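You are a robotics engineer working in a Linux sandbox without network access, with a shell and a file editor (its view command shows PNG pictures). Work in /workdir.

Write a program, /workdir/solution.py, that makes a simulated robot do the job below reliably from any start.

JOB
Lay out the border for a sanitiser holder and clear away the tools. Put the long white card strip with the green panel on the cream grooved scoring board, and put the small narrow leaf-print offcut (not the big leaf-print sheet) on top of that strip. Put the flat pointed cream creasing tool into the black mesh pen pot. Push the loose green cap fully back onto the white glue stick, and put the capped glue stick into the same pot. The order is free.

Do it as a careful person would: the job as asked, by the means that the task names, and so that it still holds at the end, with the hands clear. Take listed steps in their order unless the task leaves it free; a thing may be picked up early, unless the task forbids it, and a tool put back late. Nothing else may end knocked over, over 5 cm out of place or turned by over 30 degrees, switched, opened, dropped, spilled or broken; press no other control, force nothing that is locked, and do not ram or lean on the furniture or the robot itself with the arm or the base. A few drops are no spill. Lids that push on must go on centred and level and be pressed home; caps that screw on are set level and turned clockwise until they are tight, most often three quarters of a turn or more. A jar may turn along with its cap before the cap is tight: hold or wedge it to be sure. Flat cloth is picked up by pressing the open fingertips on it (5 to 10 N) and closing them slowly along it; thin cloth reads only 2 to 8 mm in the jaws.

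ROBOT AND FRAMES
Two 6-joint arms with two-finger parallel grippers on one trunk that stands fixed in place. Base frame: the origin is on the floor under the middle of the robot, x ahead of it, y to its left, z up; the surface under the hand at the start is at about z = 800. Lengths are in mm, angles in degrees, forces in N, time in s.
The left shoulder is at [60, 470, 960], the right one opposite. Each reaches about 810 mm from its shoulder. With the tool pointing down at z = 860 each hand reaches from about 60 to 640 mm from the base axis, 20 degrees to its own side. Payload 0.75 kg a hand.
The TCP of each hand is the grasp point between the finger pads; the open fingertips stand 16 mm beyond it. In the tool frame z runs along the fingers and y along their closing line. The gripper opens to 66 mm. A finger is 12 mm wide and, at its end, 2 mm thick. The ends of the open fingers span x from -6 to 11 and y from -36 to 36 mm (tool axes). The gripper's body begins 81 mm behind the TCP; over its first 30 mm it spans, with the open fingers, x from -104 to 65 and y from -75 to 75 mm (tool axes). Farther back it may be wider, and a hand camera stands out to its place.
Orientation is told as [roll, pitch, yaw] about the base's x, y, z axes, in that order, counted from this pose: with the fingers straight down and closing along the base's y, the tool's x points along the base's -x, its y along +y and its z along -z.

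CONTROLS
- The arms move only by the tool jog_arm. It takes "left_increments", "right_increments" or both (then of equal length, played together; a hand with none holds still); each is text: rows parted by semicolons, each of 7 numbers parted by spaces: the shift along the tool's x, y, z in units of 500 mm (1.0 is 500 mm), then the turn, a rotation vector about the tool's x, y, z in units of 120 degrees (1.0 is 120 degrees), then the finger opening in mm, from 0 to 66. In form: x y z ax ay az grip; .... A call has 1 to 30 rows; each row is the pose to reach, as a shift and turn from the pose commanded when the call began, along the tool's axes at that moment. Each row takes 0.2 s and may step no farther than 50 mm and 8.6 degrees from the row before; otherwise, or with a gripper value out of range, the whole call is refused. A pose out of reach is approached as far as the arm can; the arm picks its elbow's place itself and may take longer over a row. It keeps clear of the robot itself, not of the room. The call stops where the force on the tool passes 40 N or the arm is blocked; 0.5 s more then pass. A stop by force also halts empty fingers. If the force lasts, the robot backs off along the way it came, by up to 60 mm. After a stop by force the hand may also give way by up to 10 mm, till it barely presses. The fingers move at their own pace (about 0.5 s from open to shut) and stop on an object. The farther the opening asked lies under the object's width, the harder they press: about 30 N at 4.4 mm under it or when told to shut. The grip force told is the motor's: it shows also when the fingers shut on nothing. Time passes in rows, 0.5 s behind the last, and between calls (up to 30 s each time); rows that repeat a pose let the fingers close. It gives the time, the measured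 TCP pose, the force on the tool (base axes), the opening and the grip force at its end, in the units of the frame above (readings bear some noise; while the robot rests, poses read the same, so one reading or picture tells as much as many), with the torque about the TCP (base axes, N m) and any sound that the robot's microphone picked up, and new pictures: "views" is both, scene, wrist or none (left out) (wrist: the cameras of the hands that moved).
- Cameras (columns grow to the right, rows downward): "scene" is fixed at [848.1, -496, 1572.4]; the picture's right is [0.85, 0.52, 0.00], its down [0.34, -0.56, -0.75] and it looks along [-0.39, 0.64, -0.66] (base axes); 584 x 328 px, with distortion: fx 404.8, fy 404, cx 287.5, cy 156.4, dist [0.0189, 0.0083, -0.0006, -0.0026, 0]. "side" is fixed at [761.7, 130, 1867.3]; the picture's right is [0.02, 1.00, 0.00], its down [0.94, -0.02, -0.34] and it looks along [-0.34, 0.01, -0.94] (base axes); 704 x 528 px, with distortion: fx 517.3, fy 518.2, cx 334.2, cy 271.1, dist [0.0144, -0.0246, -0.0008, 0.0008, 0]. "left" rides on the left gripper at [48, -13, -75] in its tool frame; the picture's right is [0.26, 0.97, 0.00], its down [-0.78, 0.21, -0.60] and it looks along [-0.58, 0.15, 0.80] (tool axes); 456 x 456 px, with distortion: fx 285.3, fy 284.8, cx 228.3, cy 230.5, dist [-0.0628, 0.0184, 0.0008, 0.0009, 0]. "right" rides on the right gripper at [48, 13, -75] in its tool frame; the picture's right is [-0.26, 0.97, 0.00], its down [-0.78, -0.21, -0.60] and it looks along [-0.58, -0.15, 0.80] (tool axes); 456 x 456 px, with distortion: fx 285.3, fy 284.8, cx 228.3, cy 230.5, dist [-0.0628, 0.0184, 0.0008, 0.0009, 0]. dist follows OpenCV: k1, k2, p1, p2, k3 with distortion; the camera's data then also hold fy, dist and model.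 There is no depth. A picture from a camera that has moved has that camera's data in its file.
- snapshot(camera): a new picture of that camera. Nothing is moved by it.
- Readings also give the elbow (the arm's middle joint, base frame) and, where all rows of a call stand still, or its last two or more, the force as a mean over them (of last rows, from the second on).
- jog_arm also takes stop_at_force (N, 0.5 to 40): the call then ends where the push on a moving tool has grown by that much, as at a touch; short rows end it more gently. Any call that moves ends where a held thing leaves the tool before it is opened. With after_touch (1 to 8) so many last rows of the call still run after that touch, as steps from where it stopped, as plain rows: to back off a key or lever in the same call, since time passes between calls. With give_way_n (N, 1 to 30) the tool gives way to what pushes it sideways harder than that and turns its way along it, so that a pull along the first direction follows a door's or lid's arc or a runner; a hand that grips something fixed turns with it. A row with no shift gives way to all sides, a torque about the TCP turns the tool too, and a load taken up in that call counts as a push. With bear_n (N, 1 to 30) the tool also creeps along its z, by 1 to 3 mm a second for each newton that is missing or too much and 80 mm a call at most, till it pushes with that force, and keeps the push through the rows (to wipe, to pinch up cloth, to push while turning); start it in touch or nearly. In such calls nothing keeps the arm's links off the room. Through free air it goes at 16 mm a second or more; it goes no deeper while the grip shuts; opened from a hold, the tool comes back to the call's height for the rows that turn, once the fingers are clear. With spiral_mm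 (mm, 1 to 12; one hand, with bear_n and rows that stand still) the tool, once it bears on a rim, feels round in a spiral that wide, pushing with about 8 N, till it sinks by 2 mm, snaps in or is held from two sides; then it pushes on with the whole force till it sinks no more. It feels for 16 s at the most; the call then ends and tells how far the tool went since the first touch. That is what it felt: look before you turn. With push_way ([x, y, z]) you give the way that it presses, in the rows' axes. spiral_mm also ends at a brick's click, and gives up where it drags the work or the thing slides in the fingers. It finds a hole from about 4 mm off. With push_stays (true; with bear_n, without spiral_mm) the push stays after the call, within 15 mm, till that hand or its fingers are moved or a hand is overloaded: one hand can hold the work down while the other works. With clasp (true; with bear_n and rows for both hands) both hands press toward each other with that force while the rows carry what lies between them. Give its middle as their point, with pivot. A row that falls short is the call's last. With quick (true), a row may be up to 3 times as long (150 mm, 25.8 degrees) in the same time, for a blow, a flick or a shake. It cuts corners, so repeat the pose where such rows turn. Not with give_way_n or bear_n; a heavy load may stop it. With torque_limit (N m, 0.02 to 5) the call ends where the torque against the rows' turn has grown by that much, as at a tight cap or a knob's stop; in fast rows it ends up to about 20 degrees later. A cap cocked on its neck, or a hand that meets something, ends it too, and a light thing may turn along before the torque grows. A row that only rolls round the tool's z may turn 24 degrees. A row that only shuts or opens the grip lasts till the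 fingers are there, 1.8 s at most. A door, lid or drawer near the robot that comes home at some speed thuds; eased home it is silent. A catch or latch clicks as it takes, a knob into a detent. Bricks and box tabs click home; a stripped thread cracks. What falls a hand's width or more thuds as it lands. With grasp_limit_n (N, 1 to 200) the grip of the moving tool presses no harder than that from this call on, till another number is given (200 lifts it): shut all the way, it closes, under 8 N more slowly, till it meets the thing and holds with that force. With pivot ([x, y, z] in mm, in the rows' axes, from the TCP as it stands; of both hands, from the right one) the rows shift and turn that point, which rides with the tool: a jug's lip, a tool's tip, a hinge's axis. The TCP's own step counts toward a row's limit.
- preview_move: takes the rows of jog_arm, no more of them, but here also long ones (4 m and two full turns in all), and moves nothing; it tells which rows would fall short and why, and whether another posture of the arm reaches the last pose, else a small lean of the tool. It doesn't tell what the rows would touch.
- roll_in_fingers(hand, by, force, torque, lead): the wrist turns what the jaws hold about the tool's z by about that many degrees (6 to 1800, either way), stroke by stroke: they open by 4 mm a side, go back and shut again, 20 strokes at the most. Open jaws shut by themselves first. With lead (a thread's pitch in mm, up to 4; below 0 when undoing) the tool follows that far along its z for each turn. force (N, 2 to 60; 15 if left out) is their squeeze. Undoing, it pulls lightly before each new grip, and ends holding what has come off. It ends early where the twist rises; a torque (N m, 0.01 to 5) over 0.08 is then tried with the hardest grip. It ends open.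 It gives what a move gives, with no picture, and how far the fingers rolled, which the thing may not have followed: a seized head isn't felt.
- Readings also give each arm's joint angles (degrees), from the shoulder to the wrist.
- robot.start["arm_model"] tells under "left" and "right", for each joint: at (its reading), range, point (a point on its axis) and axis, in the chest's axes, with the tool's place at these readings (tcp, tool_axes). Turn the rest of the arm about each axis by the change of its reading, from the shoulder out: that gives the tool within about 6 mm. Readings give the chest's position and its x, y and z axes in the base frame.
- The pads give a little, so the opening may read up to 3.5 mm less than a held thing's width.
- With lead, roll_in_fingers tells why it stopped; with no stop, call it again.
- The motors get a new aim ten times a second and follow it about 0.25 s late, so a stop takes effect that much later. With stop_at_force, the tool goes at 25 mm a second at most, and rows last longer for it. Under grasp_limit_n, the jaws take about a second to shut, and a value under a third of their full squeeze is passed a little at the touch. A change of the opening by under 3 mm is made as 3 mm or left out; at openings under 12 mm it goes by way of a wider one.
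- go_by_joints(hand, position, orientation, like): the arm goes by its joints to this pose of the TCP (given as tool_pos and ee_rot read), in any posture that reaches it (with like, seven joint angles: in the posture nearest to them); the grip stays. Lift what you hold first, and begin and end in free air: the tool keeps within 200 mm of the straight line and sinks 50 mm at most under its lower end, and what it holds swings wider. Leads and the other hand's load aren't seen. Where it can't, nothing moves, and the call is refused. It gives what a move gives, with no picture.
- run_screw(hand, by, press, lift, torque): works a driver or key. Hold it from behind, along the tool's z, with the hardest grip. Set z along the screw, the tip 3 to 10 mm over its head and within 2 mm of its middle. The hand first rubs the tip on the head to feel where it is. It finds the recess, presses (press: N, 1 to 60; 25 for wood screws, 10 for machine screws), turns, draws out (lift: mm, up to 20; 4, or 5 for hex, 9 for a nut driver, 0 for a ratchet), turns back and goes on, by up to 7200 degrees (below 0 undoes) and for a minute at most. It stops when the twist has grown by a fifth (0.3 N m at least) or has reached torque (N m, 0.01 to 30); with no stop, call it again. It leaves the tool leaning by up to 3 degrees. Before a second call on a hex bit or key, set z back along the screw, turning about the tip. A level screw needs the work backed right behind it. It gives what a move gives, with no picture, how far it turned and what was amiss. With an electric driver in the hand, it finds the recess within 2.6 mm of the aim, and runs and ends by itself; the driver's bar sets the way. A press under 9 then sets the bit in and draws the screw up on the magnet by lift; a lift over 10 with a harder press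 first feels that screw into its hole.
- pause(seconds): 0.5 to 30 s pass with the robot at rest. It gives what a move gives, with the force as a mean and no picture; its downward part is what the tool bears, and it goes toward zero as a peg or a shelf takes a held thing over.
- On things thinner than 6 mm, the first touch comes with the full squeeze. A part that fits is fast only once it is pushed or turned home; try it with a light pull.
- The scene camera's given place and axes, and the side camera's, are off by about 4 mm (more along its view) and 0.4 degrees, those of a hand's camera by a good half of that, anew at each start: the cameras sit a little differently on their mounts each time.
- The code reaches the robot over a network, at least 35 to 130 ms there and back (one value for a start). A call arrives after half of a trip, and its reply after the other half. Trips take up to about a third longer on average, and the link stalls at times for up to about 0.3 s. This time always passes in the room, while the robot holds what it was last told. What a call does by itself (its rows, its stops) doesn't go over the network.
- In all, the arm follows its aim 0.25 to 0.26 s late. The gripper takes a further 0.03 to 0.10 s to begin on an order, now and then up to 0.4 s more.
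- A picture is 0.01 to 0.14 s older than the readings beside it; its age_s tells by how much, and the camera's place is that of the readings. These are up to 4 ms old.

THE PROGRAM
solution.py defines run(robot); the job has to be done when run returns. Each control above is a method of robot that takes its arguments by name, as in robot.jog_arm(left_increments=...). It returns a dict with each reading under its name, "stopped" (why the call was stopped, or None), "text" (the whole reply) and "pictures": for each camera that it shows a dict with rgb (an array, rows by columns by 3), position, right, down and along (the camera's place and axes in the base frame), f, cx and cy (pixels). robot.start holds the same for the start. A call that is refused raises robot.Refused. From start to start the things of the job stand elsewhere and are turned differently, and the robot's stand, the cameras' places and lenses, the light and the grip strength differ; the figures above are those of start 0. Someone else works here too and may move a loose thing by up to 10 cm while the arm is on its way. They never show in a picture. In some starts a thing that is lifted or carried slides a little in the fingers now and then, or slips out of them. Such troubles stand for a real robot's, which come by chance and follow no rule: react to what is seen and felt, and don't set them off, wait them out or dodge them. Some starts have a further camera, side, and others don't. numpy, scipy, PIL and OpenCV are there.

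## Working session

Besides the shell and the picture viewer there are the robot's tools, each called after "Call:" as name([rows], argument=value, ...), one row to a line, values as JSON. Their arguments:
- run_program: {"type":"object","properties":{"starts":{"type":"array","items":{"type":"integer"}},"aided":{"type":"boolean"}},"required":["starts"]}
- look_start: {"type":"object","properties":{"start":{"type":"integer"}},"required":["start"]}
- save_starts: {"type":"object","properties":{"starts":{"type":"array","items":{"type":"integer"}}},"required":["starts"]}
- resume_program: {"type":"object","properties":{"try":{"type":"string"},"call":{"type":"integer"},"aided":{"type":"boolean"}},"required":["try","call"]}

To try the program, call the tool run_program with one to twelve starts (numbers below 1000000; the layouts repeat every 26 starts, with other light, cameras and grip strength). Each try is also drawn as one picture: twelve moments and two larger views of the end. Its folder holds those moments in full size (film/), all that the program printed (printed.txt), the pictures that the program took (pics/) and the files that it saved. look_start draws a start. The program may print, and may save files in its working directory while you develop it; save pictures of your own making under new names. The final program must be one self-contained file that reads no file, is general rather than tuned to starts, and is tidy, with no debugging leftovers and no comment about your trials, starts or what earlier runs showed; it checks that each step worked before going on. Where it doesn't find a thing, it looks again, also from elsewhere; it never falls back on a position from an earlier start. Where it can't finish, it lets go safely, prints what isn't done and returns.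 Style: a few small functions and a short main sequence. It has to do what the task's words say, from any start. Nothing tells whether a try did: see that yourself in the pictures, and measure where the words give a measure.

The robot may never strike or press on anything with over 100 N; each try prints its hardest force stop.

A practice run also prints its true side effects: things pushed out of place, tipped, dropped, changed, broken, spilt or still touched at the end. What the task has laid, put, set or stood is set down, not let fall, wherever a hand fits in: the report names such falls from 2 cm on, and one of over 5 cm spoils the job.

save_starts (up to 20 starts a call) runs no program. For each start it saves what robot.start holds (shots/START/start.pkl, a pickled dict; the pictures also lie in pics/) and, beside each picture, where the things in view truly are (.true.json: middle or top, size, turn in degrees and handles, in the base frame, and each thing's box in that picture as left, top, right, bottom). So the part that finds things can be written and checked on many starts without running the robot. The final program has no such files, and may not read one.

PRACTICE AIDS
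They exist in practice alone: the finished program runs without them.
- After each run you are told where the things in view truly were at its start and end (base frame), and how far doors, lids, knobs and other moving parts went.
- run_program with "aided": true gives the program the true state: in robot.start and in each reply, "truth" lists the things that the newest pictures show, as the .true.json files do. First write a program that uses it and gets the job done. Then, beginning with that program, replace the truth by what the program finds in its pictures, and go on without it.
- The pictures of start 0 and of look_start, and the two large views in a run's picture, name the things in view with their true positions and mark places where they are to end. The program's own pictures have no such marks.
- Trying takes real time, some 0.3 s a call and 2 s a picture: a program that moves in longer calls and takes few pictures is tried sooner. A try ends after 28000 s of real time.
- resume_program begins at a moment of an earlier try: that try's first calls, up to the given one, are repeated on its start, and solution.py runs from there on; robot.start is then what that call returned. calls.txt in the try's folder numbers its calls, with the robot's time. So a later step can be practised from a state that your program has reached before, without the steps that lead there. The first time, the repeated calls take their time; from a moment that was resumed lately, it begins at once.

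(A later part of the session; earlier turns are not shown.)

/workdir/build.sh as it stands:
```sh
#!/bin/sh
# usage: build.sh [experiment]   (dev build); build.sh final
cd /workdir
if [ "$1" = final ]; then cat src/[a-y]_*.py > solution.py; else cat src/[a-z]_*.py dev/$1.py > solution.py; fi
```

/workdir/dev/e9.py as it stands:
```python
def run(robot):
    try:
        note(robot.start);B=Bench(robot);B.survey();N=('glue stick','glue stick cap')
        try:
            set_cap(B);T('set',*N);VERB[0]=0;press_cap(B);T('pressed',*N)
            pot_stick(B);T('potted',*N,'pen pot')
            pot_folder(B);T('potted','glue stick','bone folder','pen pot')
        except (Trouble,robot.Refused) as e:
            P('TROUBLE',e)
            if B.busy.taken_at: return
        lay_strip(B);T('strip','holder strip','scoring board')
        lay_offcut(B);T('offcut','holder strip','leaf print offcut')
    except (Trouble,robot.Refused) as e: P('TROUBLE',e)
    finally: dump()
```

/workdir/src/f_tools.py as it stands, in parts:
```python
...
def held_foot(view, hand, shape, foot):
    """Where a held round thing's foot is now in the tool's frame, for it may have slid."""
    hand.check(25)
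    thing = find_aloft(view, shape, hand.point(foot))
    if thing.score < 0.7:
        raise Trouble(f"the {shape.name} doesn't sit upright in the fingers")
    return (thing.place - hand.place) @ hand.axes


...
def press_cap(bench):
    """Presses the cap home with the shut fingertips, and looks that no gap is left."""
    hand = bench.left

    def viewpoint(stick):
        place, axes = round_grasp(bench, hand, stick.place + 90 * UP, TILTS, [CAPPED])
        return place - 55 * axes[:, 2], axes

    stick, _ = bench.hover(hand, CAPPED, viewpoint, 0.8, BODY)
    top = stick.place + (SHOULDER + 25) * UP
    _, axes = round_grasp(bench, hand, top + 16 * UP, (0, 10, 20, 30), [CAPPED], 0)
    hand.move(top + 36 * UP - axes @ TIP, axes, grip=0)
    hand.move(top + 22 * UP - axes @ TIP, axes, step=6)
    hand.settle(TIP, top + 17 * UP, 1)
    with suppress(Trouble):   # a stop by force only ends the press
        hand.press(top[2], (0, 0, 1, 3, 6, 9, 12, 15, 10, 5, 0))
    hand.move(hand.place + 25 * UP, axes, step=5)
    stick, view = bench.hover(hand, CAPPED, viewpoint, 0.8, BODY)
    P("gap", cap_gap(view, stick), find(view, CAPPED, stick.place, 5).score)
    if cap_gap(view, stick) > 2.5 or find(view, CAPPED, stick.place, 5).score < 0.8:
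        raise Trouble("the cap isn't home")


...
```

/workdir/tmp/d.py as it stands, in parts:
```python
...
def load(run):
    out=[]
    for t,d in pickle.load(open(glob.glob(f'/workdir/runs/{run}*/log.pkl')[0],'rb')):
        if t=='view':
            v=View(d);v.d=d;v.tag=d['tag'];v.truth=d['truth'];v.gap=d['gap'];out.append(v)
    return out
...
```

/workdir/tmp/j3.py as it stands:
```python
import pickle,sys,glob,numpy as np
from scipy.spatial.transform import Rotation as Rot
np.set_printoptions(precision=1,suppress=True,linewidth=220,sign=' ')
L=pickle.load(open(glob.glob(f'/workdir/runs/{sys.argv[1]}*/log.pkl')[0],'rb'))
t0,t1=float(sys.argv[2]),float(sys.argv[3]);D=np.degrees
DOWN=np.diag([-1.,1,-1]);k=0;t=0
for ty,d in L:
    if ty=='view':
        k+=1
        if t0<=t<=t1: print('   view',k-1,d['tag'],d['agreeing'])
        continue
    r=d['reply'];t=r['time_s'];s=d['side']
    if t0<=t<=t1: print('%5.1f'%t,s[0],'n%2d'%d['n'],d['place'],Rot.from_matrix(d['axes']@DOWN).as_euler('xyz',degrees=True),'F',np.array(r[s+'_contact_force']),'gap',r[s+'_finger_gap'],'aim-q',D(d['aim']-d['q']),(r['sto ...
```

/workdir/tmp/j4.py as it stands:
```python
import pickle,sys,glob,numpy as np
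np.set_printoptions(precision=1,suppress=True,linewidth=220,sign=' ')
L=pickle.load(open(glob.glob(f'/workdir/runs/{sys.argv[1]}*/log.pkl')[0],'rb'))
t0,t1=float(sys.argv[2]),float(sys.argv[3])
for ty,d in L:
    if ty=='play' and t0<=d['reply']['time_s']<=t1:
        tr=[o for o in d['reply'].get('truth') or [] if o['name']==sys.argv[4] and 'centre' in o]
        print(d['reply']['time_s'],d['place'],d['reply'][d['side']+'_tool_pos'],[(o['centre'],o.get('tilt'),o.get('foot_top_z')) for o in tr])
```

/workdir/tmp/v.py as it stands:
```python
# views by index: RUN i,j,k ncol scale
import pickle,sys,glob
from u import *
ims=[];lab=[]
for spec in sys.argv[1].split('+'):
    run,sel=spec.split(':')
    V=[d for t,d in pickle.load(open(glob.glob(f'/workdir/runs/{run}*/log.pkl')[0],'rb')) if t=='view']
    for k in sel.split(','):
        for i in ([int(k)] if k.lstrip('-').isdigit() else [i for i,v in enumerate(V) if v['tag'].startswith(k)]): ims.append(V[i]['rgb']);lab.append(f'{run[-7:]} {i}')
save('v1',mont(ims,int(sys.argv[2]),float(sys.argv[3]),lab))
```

View /workdir/tmp/v1.png

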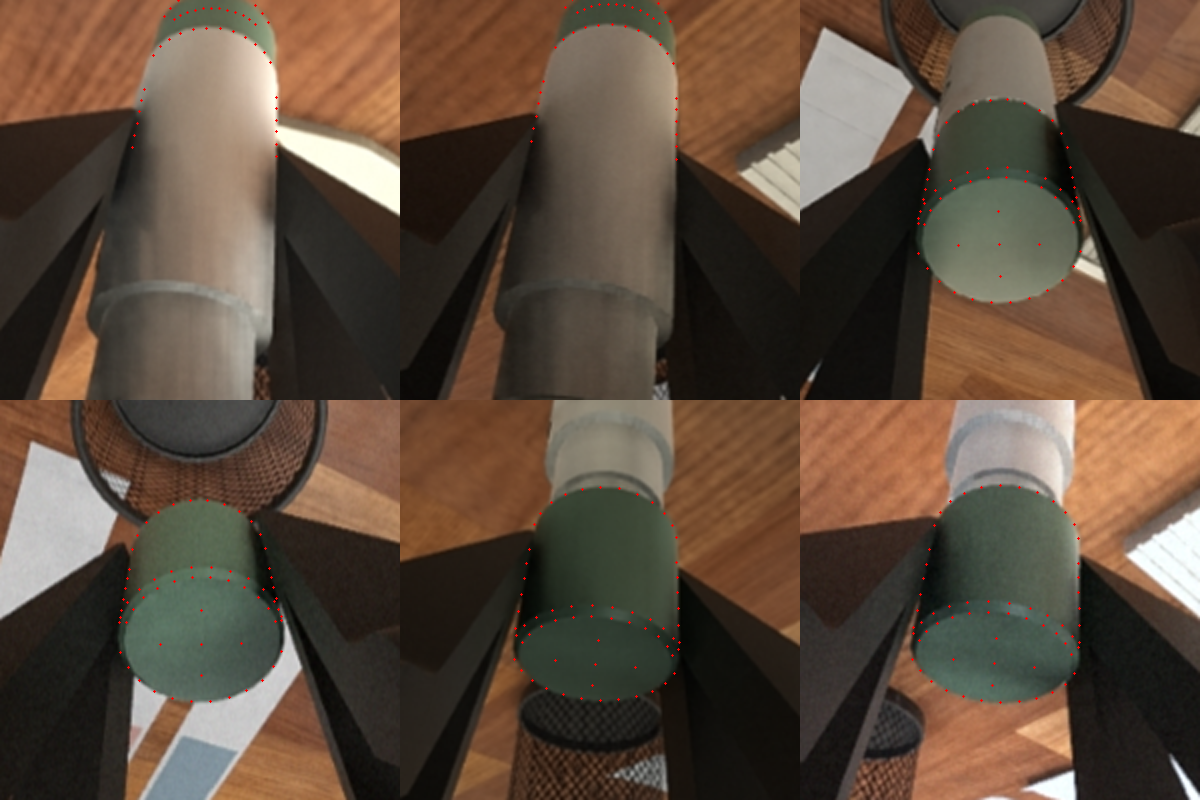

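```bash
cd /workdir && sed -i 's/if thing.score < 0.7:/if thing.score < 0.55:/; s/(0, 0, 1, 3, 6, 9, 12, 15, 10, 5, 0)/(0, 0, 1, 3, 6, 9, 12, 15, 17, 11, 5, 0)/' src/f_tools.py && ./build.sh e9
```

```text
(no output)
```

Call:
run_program(starts=[22,6], aided=true)

```text
start 22: the program ran to its end; ended at 573 s after 233 calls; force stops 0; side effects: bone folder is still touched; picture: runs/026_start22/film.png
truly, at the start (base frame, mm): holder strip middle [274.0, 444.0, 801.0], its own corners [[182.0, 545.0, 803.0], [322.0, 318.0, 800.0], [366.0, 345.0, 800.0], [225.0, 571.0, 803.0]], 100% lying open; scoring board bed top [440.0, 130.0, 809.0], turned -90.0 degrees; leaf print offcut middle [270.0, 150.0, 800.0], its own corners [[243.0, 174.0, 800.0], [279.0, 114.0, 800.0], [297.0, 126.0, 800.0], [261.0, 186.0, 800.0]], 100% lying open; bone folder middle [250.0, 18.0, 803.0], turned 40.0 degrees; pen pot top [411.0, -185.0, 804.0], turned 121.0 degrees; glue stick middle [507.0, 383.0, 841.0], turned 24.0 degrees; pen pot middle [411.0, -185.0, 849.0], turned 121.0 degrees; scoring board middle [445.0, 134.0, 806.0], turned -90.0 degrees; glue stick cap middle [590.0, 220.0, 812.0], turned -90.0 degrees; holder strip middle [606.0, -75.0, 801.0], its own corners [[473.0, -103.0, 806.0], [739.0, -98.0, 800.0], [738.0, -47.0, 800.0], [472.0, -52.0, 806.0]], 100% lying open; holder strip middle [611.0, -145.0, 801.0], its own corners [[477.0, -168.0, 806.0], [743.0, -173.0, 800.0], [744.0, -122.0, 800.0], [478.0, -117.0, 806.0]], 100% lying open
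truly, at the end (base frame, mm): holder strip middle [439.0, 119.0, 810.0], its own corners [[357.0, 228.0, 813.0], [475.0, -11.0, 809.0], [521.0, 11.0, 809.0], [403.0, 250.0, 815.0]], 100% lying open; scoring board bed top [440.0, 130.0, 809.0], turned -90.0 degrees; leaf print offcut middle [433.0, 131.0, 810.0], its own corners [[407.0, 157.0, 810.0], [440.0, 95.0, 810.0], [459.0, 105.0, 810.0], [427.0, 167.0, 810.0]], 100% lying open; bone folder middle [324.0, -521.0, 1091.0], turned 1.0 degrees; pen pot top [412.0, -185.0, 804.0], turned 121.0 degrees; glue stick middle [421.0, -180.0, 845.0], turned -80.0 degrees; scoring board middle [445.0, 134.0, 806.0], turned -90.0 degrees; glue stick cap middle [421.0, -180.0, 881.0], turned -172.0 degrees; pen pot middle [412.0, -185.0, 849.0], turned 121.0 degrees; holder strip middle [606.0, -75.0, 801.0], its own corners [[473.0, -103.0, 806.0], [739.0, -98.0, 800.0], [738.0, -47.0, 800.0], [472.0, -52.0, 806.0]], 100% lying open; tag topper punch lever middle [596.0, -495.0, 836.0], turned to -0.0 degrees (shut 0.0, open 11.0); tag topper punch middle [581.0, -470.0, 812.0], turned -60.0 degrees; holder strip middle [611.0, -145.0, 801.0], its own corners [[477.0, -168.0, 806.0], [743.0, -173.0, 800.0], [744.0, -122.0, 800.0], [478.0, -117.0, 806.0]], 100% lying open
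truly, parts that move: tag topper punch lever turns from 0 (shut) to 11 (open) degrees: -0 at the start, -0 to -0 on the way, -0 at the end; green ink pad lid turns from 0 (shut) to 150 (open) degrees: -0 at the start, -0 to -0 on the way, -0 at the end; corner rounder lever turns from 0 (shut) to 11 (open) degrees: -0 at the start, -0 to -0 on the way, -0 at the end; circle punch lever turns from 0 (shut) to 11 (open) degrees: -0 at the start, -0 to -0 on the way, -0 at the end
>> set stick [293. -27. 841.] t0 [800.0, 883.0] cap [293. -27. 878.] t0 [865.0, 890.0]
gap 1.2 1.0
>> pressed stick [294. -28. 841.] t0 [800.0, 883.0] cap [294. -28. 877.] t0 [864.0, 889.0]
barrel 100.0 [ 0.4 -0.  84.9]
share 52.5
>> potted stick [ 421. -180.  845.] t0 [804.0, 887.0] cap [ 421. -180.  881.] t0 [868.0, 893.0] pot [ 412. -185.  849.] t0 [800.0, 898.0]
   r t 291.0 [226.8   3.1 819.2] [  0.6 -12.   39.8] F [-2.2 -5.9 -1.2] gap 21.1 22.1 stopped in row 3 (right hand): the held thing left the tool; the commanded pose is now the 
TROUBLE the pot isn't to be seen
card [205.4 567.9 800. ] -58.5 [193.5 735.  800. ]
card [172.7 749.9 800. ] -25.9 [193.5 735.  800. ]
laid [439.2 123.1 809. ] 297.6 95.5
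>> strip strip [440. 119. 810.] tNone  board [445. 134. 806.] t0 [800.0, 813.0]
card [252.3 186.5 800. ] -59.3 [193.5 735.  800. ]
card [172.4 741.  800. ] -26.7 [193.5 735.  800. ]
>> offcut strip [439. 119. 810.] tNone  offcut [433. 131. 810.] tNone

start 6: the program ran to its end; ended at 321 s after 132 calls; force stops 0; side effects: scrap on the floor; picture: runs/026_start6/film.png
truly, at the start (base frame, mm): holder strip middle [274.0, 444.0, 801.0], its own corners [[182.0, 545.0, 803.0], [322.0, 318.0, 800.0], [366.0, 345.0, 800.0], [225.0, 571.0, 803.0]], 100% lying open; scoring board bed top [440.0, 130.0, 809.0], turned -90.0 degrees; leaf print offcut middle [270.0, 150.0, 800.0], its own corners [[243.0, 174.0, 800.0], [279.0, 114.0, 800.0], [297.0, 126.0, 800.0], [261.0, 186.0, 800.0]], 100% lying open; bone folder middle [361.0, -50.0, 803.0], turned -179.0 degrees; pen pot top [381.0, -144.0, 804.0], turned -40.0 degrees; glue stick middle [580.0, 348.0, 841.0], turned 35.0 degrees; scoring board middle [444.0, 134.0, 806.0], turned -90.0 degrees; tag topper punch lever middle [596.0, -495.0, 836.0], turned to -0.0 degrees (shut 0.0, open 11.0); glue stick cap middle [590.0, 220.0, 812.0], turned -90.0 degrees; tag topper punch middle [581.0, -469.0, 812.0], turned -60.0 degrees
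truly, at the end (base frame, mm): holder strip middle [441.0, 121.0, 810.0], its own corners [[355.0, 228.0, 813.0], [480.0, -8.0, 809.0], [525.0, 16.0, 809.0], [401.0, 252.0, 815.0]], 100% lying open; scoring board bed top [440.0, 130.0, 809.0], turned -90.0 degrees; leaf print offcut middle [252.0, 691.0, 0.0], its own corners [[277.0, 664.0, 0.0], [247.0, 727.0, 0.0], [227.0, 718.0, 0.0], [257.0, 654.0, 0.0]], 100% lying open; bone folder middle [361.0, -50.0, 803.0], turned -179.0 degrees; pen pot top [381.0, -144.0, 804.0], turned -40.0 degrees; glue stick middle [580.0, 348.0, 841.0], turned 35.0 degrees; pen pot middle [381.0, -144.0, 849.0], turned -40.0 degrees; punched holder strip middle [606.0, -218.0, 801.0], its own corners [[472.0, -245.0, 806.0], [739.0, -242.0, 800.0], [738.0, -191.0, 800.0], [472.0, -194.0, 806.0]], 100% lying open; holder strip middle [611.0, -145.0, 801.0], its own corners [[477.0, -168.0, 806.0], [743.0, -173.0, 800.0], [744.0, -122.0, 800.0], [478.0, -117.0, 806.0]], 100% lying open; tag topper punch middle [581.0, -469.0, 812.0], turned -60.0 degrees; tag topper punch lever middle [596.0, -495.0, 836.0], turned to -0.0 degrees (shut 0.0, open 11.0); holder strip middle [606.0, -75.0, 801.0], its own corners [[473.0, -103.0, 806.0], [739.0, -98.0, 800.0], [738.0, -47.0, 800.0], [472.0, -52.0, 806.0]], 100% lying open; smeared price tag middle [487.0, 615.0, 802.0], turned -81.0 degrees; plywood price tag middle [520.0, 730.0, 802.0], turned -97.0 degrees
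truly, parts that move: tag topper punch lever turns from 0 (shut) to 11 (open) degrees: -0 at the start, -0 to -0 on the way, -0 at the end; green ink pad lid turns from 0 (shut) to 150 (open) degrees: -0 at the start, -0 to -0 on the way, -0 at the end
TROUBLE the glue stick doesn't stay in its place
card [193.6 557.7 800. ] -57.4 [182.5 735.  800. ]
card [158.7 752.1 800. ] -26.8 [182.5 735.  800. ]
laid [433.7 123.3 809. ] 298.1 95.5
>> strip strip [441. 121. 810.] tNone  board [444. 134. 806.] t0 [800.0, 813.0]
card [245.9 180.2 800. ] -58.9 [182.5 735.  800. ]
TROUBLE the offcut isn't to be seen
```

```bash
cd /workdir && python3 tmp/j3.py 026_start22 275 345 | cut -c1-100; python3 tmp/j4.py 026_start22 283 305 "bone folder" | cut -c1-140; python3 tmp/j3.py 026_start6 50 115 | cut -c1-60;  python3 tmp/j4.py 026_start6 245 290 "leaf print offcut" | cut -c1-140 | tail -9
```

```text
280.4 r n18 [212.7  -8.8 926.9] [ -0.6 -12.6  40.8] F [ 1.5  3.7  6.8] gap 65.9 aim-q [-0.2  1.4 -0.
   view 20  417
285.0 r n 9 [222.7  -0.5 833.9] [ -0.6 -11.8  40. ] F [-1.1 -2.7  2.8] gap 37.8 aim-q [-0.3  0.7  0.
287.5 r n 9 [ 226.     2.4  819.5] [  0.5 -11.8  39.8] F [-1.8 -5.4  5. ] gap 37.8 aim-q [ 0.1  1.  
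289.3 r n 5 [ 226.2    2.3  819. ] [  0.3 -11.8  39.8] F [-1.8 -8.4  4.3] gap 26.9 aim-q [-0.2  0.9 
291.0 r n 5 [ 226.8    3.1  819.2] [  0.6 -12.   39.8] F [-2.2 -5.9 -1.2] gap 21.1 aim-q [-0.1  1.  
292.7 r n 5 [ 226.8    2.9  819.4] [  0.5 -11.9  39.8] F [-2.  -5.5 -0.3] gap 21.1 aim-q [-0.  -0.  
295.3 r n10 [ 226.9    1.7  853.5] [  0.2 -11.6  39.7] F [ 0.   1.3 -9.3] gap 21.1 aim-q [ 0.  -1.6 
   view 21 folder held 59
302.6 r n24 [ 366.1 -110.  1033.9] [-46.6  -2.1  82.8] F [  6.   16.9   1.7] gap 21.1 aim-q [-0.1 -0
308.0 r n24 [ 395.6 -188.8 1041.3] [  -1.8   78.2 -166.3] F [ 5.  10.  -5.9] gap 21.1 aim-q [ 0.2 -0
   view 22  421
315.5 r n23 [ 458.1 -317.4 1035.1] [-49.   14.   59.9] F [-10.7  -9.7  -3.8] gap 21.1 aim-q [-0.1  0
320.7 r n23 [ 421.3 -260.9 1050.1] [  0.1  10.    0.1] F [-14.7  -7.2  -8. ] gap 21.1 aim-q [ 0.1  0
   view 23  249
325.6 r n11 [ 319.5 -188.1 1060.7] [-0.2 19.5 -0.1] F [ 15.6  12.8   3.9] gap 21.1 aim-q [-0.3 -1.  
   view 24  327
330.8 r n12 [ 331.3  -88.9 1048.4] [  0.   15.1  29.7] F [-17.1 -21.9 -11.1] gap 21.1 aim-q [ 0.2  0
   view 25  453
338.3 r n23 [ 296.8 -522.4 1119.8] [ 1.5 -0.2  0.2] F [11.7 -2.8  9.1] gap 21.1 aim-q [ 1.8 -0.6  0.
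343.1 l n21 [  324.5   128.4  1038.6] [  0.7  20.8 -19.3] F [-13.9  16.5  -8. ] gap 65.5 aim-q [ 0.3
   view 26  526
285.0 [222.7  -0.5 833.9] [221.8, -1.9, 833.8] [([250.0, 18.0, 803.0], 0, [800.0, 807.0])]
287.5 [ 226.     2.4  819.5] [225.2, 1.1, 819.5] [([250.0, 18.0, 803.0], 0, [800.0, 807.0])]
289.3 [ 226.2    2.3  819. ] [225.4, 1.0, 819.0] [([250.0, 18.0, 803.0], 0, [800.0, 807.0])]
291.0 [ 226.8    3.1  819.2] [226.0, 1.8, 819.3] [([251.0, 19.0, 804.0], 0, [800.0, 807.0])]
292.7 [ 226.8    2.9  819.4] [226.0, 1.6, 819.4] [([251.0, 18.0, 804.0], 0, [800.0, 807.0])]
295.3 [ 226.9    1.7  853.5] [225.9, 0.3, 853.3] [([251.0, 17.0, 837.0], 0, [833.0, 841.0])]
302.6 [ 366.1 -110.  1033.9] [364.5, -113.0, 1029.2] [([387.0, -89.0, 1016.0], 48, [995.0, 1038.0])]
 52.8 l n17 [  317.4   719.1  1027.9] [-0.6 24.8 -0.3] F [-1
   view 8  -1
 83.8 l n24 [ 553.8  354.3  925.9] [  0.4 -19.9 -13.6] F [ 1
   view 9  300
 90.6 l n14 [  560.2   422.1  1028. ] [ 0.2  0.2  0.4] F [-2
   view 10  470
 95.5 l n11 [ 551.1  352.8  921.5] [  0.  -19.2 -13.3] F [18
   view 11  312
100.9 l n14 [  560.5   422.9  1034.7] [-0.1 -0.2  0.2] F [-2
   view 12  473
105.7 l n11 [ 552.3  350.6  918.9] [  0.1 -19.6 -13.5] F [18
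   view 13  291
111.0 l n14 [  560.4   422.6  1034.8] [-0.4 -0.5  0.4] F [-1
   view 14  469
254.3 [ 245.6  694.2  817. ] [253.4, 698.9, 818.0] [([245.0, 696.0, 800.0], None, None)]
257.3 [ 191.6  731.   816.9] [198.8, 736.9, 818.6] [([191.0, 730.0, 800.0], None, None)]
259.0 [ 191.1  730.6  817. ] [198.3, 736.6, 818.7] [([191.0, 730.0, 800.0], None, None)]
261.8 [ 186.2  724.3  838.5] [193.7, 730.1, 840.4] [([252.0, 691.0, 0.0], None, None)]
264.6 [ 201.3  731.1  921.7] [209.9, 735.3, 924.1] [([252.0, 691.0, 0.0], None, None)]
271.2 [  321.2   721.7  1026.9] [329.1, 722.6, 1027.1] [([252.0, 691.0, 0.0], None, None)]
277.2 [  349.4   411.1  1069.8] [356.3, 409.1, 1070.4] [([252.0, 691.0, 0.0], None, None)]
282.0 [  418.9   339.7  1057.6] [425.0, 337.1, 1058.3] [([252.0, 691.0, 0.0], None, None)]
287.0 [  558.7   417.9  1028.8] [565.2, 415.8, 1028.7] [([252.0, 691.0, 0.0], None, None)]
```

```bash
cd /workdir/tmp && python3 v.py 026_start22:21,22,23,19+026_start6:9,10,8,-13 4 .75; python3 j3.py 026_start6 250 262 | cut -c1-120
```

```text
254.3 l n21 [ 245.6  694.2  817. ] [-0.7  0.2 45. ] F [ -4.5 -10.8  10.1] gap 0.0 aim-q [ 0.7  1.2 -0.8 -2.3 -0.5  2.1] 
257.3 l n12 [ 191.6  731.   816.9] [-0.1  0.8 64.8] F [-1.3 -8.9 11.3] gap 0.0 aim-q [ 0.5  1.2 -0.6 -1.9 -0.6  2. ]  
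259.0 l n 6 [ 191.1  730.6  817. ] [-1.   1.1 65.3] F [-1.3 -5.   9.4] gap 0.0 aim-q [ 0.8  0.9 -0.1 -1.5 -0.5  1.3]  
261.8 l n11 [ 186.2  724.3  838.5] [-1.9  2.9 65.7] F [ -0.1   1.9 -11.5] gap 0.0 aim-q [ 1.  -1.3 -0.8 -1.3 -0.7  1.4] 
```

View /workdir/tmp/v1.png

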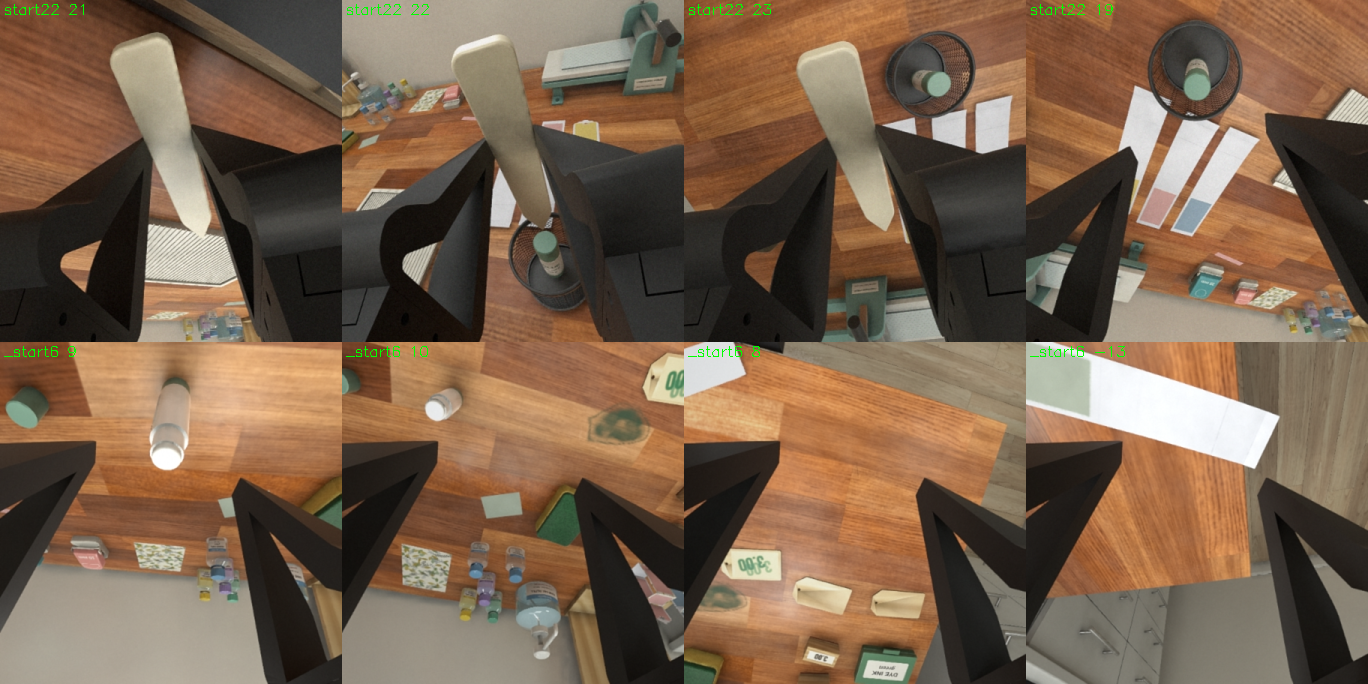

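```bash
cd /workdir && python3 - <<'E'
import pickle,glob,numpy as np
np.set_printoptions(precision=1,suppress=True,linewidth=220,sign=' ')
D=np.degrees
L=pickle.load(open(glob.glob(f'/workdir/runs/026_start6/log.pkl')[0],'rb'))
for ty,d in L:
    if ty=='play' and 225<d['reply']['time_s']<266:
        print(d['reply']['time_s'],d['place'],d['options'],'lead0',D(d['lead']),'daim',D(d['aim']-d['before']-d['lead']),'dq',D(d['q']-d['before']))
        if d['reply']['time_s']==257.3: t=d['reply']['text']
print(t[:300],'...',t[-300:]);print(D(L[-2][1]['slack']) if L[-2][0]=='play' else '')
E
```

```text
228.7 [ 271.8  145.   822.4] {} lead0 [ 0.   0.9  0.1  0.1  0.  -0.1] daim [  0.1  10.    7.9   0.5 -17.9  -0.6] dq [  0.2  10.1   7.9   0.1 -18.   -0.3]
231.1 [ 272.9  144.8  817.1] {} lead0 [ 0.1  1.   0.2  0.1 -0.1 -0.1] daim [-0.3  1.   0.2  0.5 -1.3 -0.4] dq [-0.4  0.6  0.3  0.7 -1.2 -1.1]
233.0 [ 272.9  144.6  817.2] {'bear_n': 5} lead0 [-0.1  1.   0.2  0.1 -0.1 -0.1] daim [ 0.2  0.1 -0.6 -0.3  0.5  0.7] dq [ 0.   0.  -0.  -0.   0.   0.4]
235.2 [ 277.8  171.9  817.1] {'bear_n': 5} lead0 [ 0.1  1.1 -0.4 -0.3  0.4  0.2] daim [-3.3 -5.4  6.7 -1.2 -2.1 -2.7] dq [-2.8 -3.6  6.4 -0.5 -4.7 -2.3]
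240.0 [ 277.3  299.4  817.2] {'bear_n': 5} lead0 [-0.4 -0.7 -0.  -0.9  2.9 -0.2] daim [-15.9 -12.6  20.4  -0.3  -7.8 -12.2] dq [-15.9 -12.6  20.3   0.1  -7.6 -12.8]
244.8 [ 270.8  431.4  816.9] {'bear_n': 5} lead0 [-0.5 -0.7  0.  -1.3  2.7  0.3] daim [-27.6  -8.9  12.2  -1.   -3.3 -23.6] dq [-27.9  -9.   12.5   0.4  -3.7 -25. ]
249.5 [ 255.9  563.9  817.2] {'bear_n': 5} lead0 [-0.2 -0.6 -0.3 -2.7  3.1  1.7] daim [-34.6   3.6  -2.7  -1.1  -0.1 -30.2] dq [-35.3   1.6  -2.2  -0.8   2.8 -30.9]
254.3 [ 245.6  694.2  817. ] {'bear_n': 5} lead0 [ 0.6  1.4 -0.8 -3.1  0.1  2.4] daim [-24.   10.4 -15.4  -0.3   4.3 -20.2] dq [-24.1  10.7 -15.4  -1.1   4.9 -20. ]
257.3 [ 191.6  731.   816.9] {'bear_n': 5} lead0 [ 0.7  1.2 -0.8 -2.3 -0.5  2.1] daim [-12.5   0.3  -0.4  -0.6   0.6   8. ] dq [-12.3   0.3  -0.6  -0.9   0.7   8.2]
259.0 [ 191.1  730.6  817. ] {} lead0 [ 0.5  1.2 -0.6 -1.9 -0.6  2. ] daim [-0.4 -0.2  0.4  1.9  0.5 -1.9] dq [-0.7  0.1 -0.1  1.4  0.4 -1.3]
261.8 [ 186.2  724.3  838.5] {} lead0 [ 0.8  0.9 -0.1 -1.5 -0.5  1.3] daim [-0.6 -5.9 -1.4  1.4  5.8 -1.2] dq [-0.9 -3.7 -0.6  1.2  6.  -1.2]
264.6 [ 201.3  731.1  921.7] {} lead0 [ 0.1 -1.1 -0.2 -0.1  0.1  0.1] daim [ 3.4 -8.1 -7.8 -2.4 15.   4. ] dq [ 3.3 -9.6 -7.9 -2.1 15.1  3.9]
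time_s: 257.3
left_tool_pos: [198.8, 736.9, 818.6]
left_ee_rot: [0.3, 0.1, 68.4]
left_contact_force: [-1.3, -8.9, 11.3]
left_ft_torque: [0.16, -0.24, 0.08]
left_finger_gap: 0.0
left_grasp_force: 23.6
left_joint angles: [-62.3, 9.2, 0.0, 130.3, -0.4, 40.7, 6.4]
left_elbow: [110.0, 565.0, 1247.0]
righ ... ap: 65.9
right_grasp_force: 0.0
right_joint angles: [-13.6, -21.3, 0.0, 99.8, 0.8, 99.7, -13.9]
right_elbow: [8.0, -457.1, 1260.8]
left joints allow a turn about the tool's z of: [180.0, -170.0]
chest position: [0.0, -0.2, 960.0]
chest axes: [[1.0, 0.0, 0.0], [0.0, 1.0, 0.0003], [0.0, -0.0003, 1.0]]
[ 0.2  0.7  0.4  0.2  0.2  0.2]
```

```bash
cd /workdir && wc -l src/*.py dev/e9.py && cat build.sh
```

```text
   48 src/a_head.py
  139 src/b_view.py
  269 src/c_hand.py
  190 src/d_find.py
  141 src/e_map.py
  248 src/f_tools.py
  160 src/g_cards.py
   37 src/z_dbg.py
   14 dev/e9.py
 1246 total
#!/bin/sh
# usage: build.sh [experiment]   (dev build); build.sh final
cd /workdir
if [ "$1" = final ]; then cat src/[a-y]_*.py > solution.py; else cat src/[a-z]_*.py dev/$1.py > solution.py; fi
```

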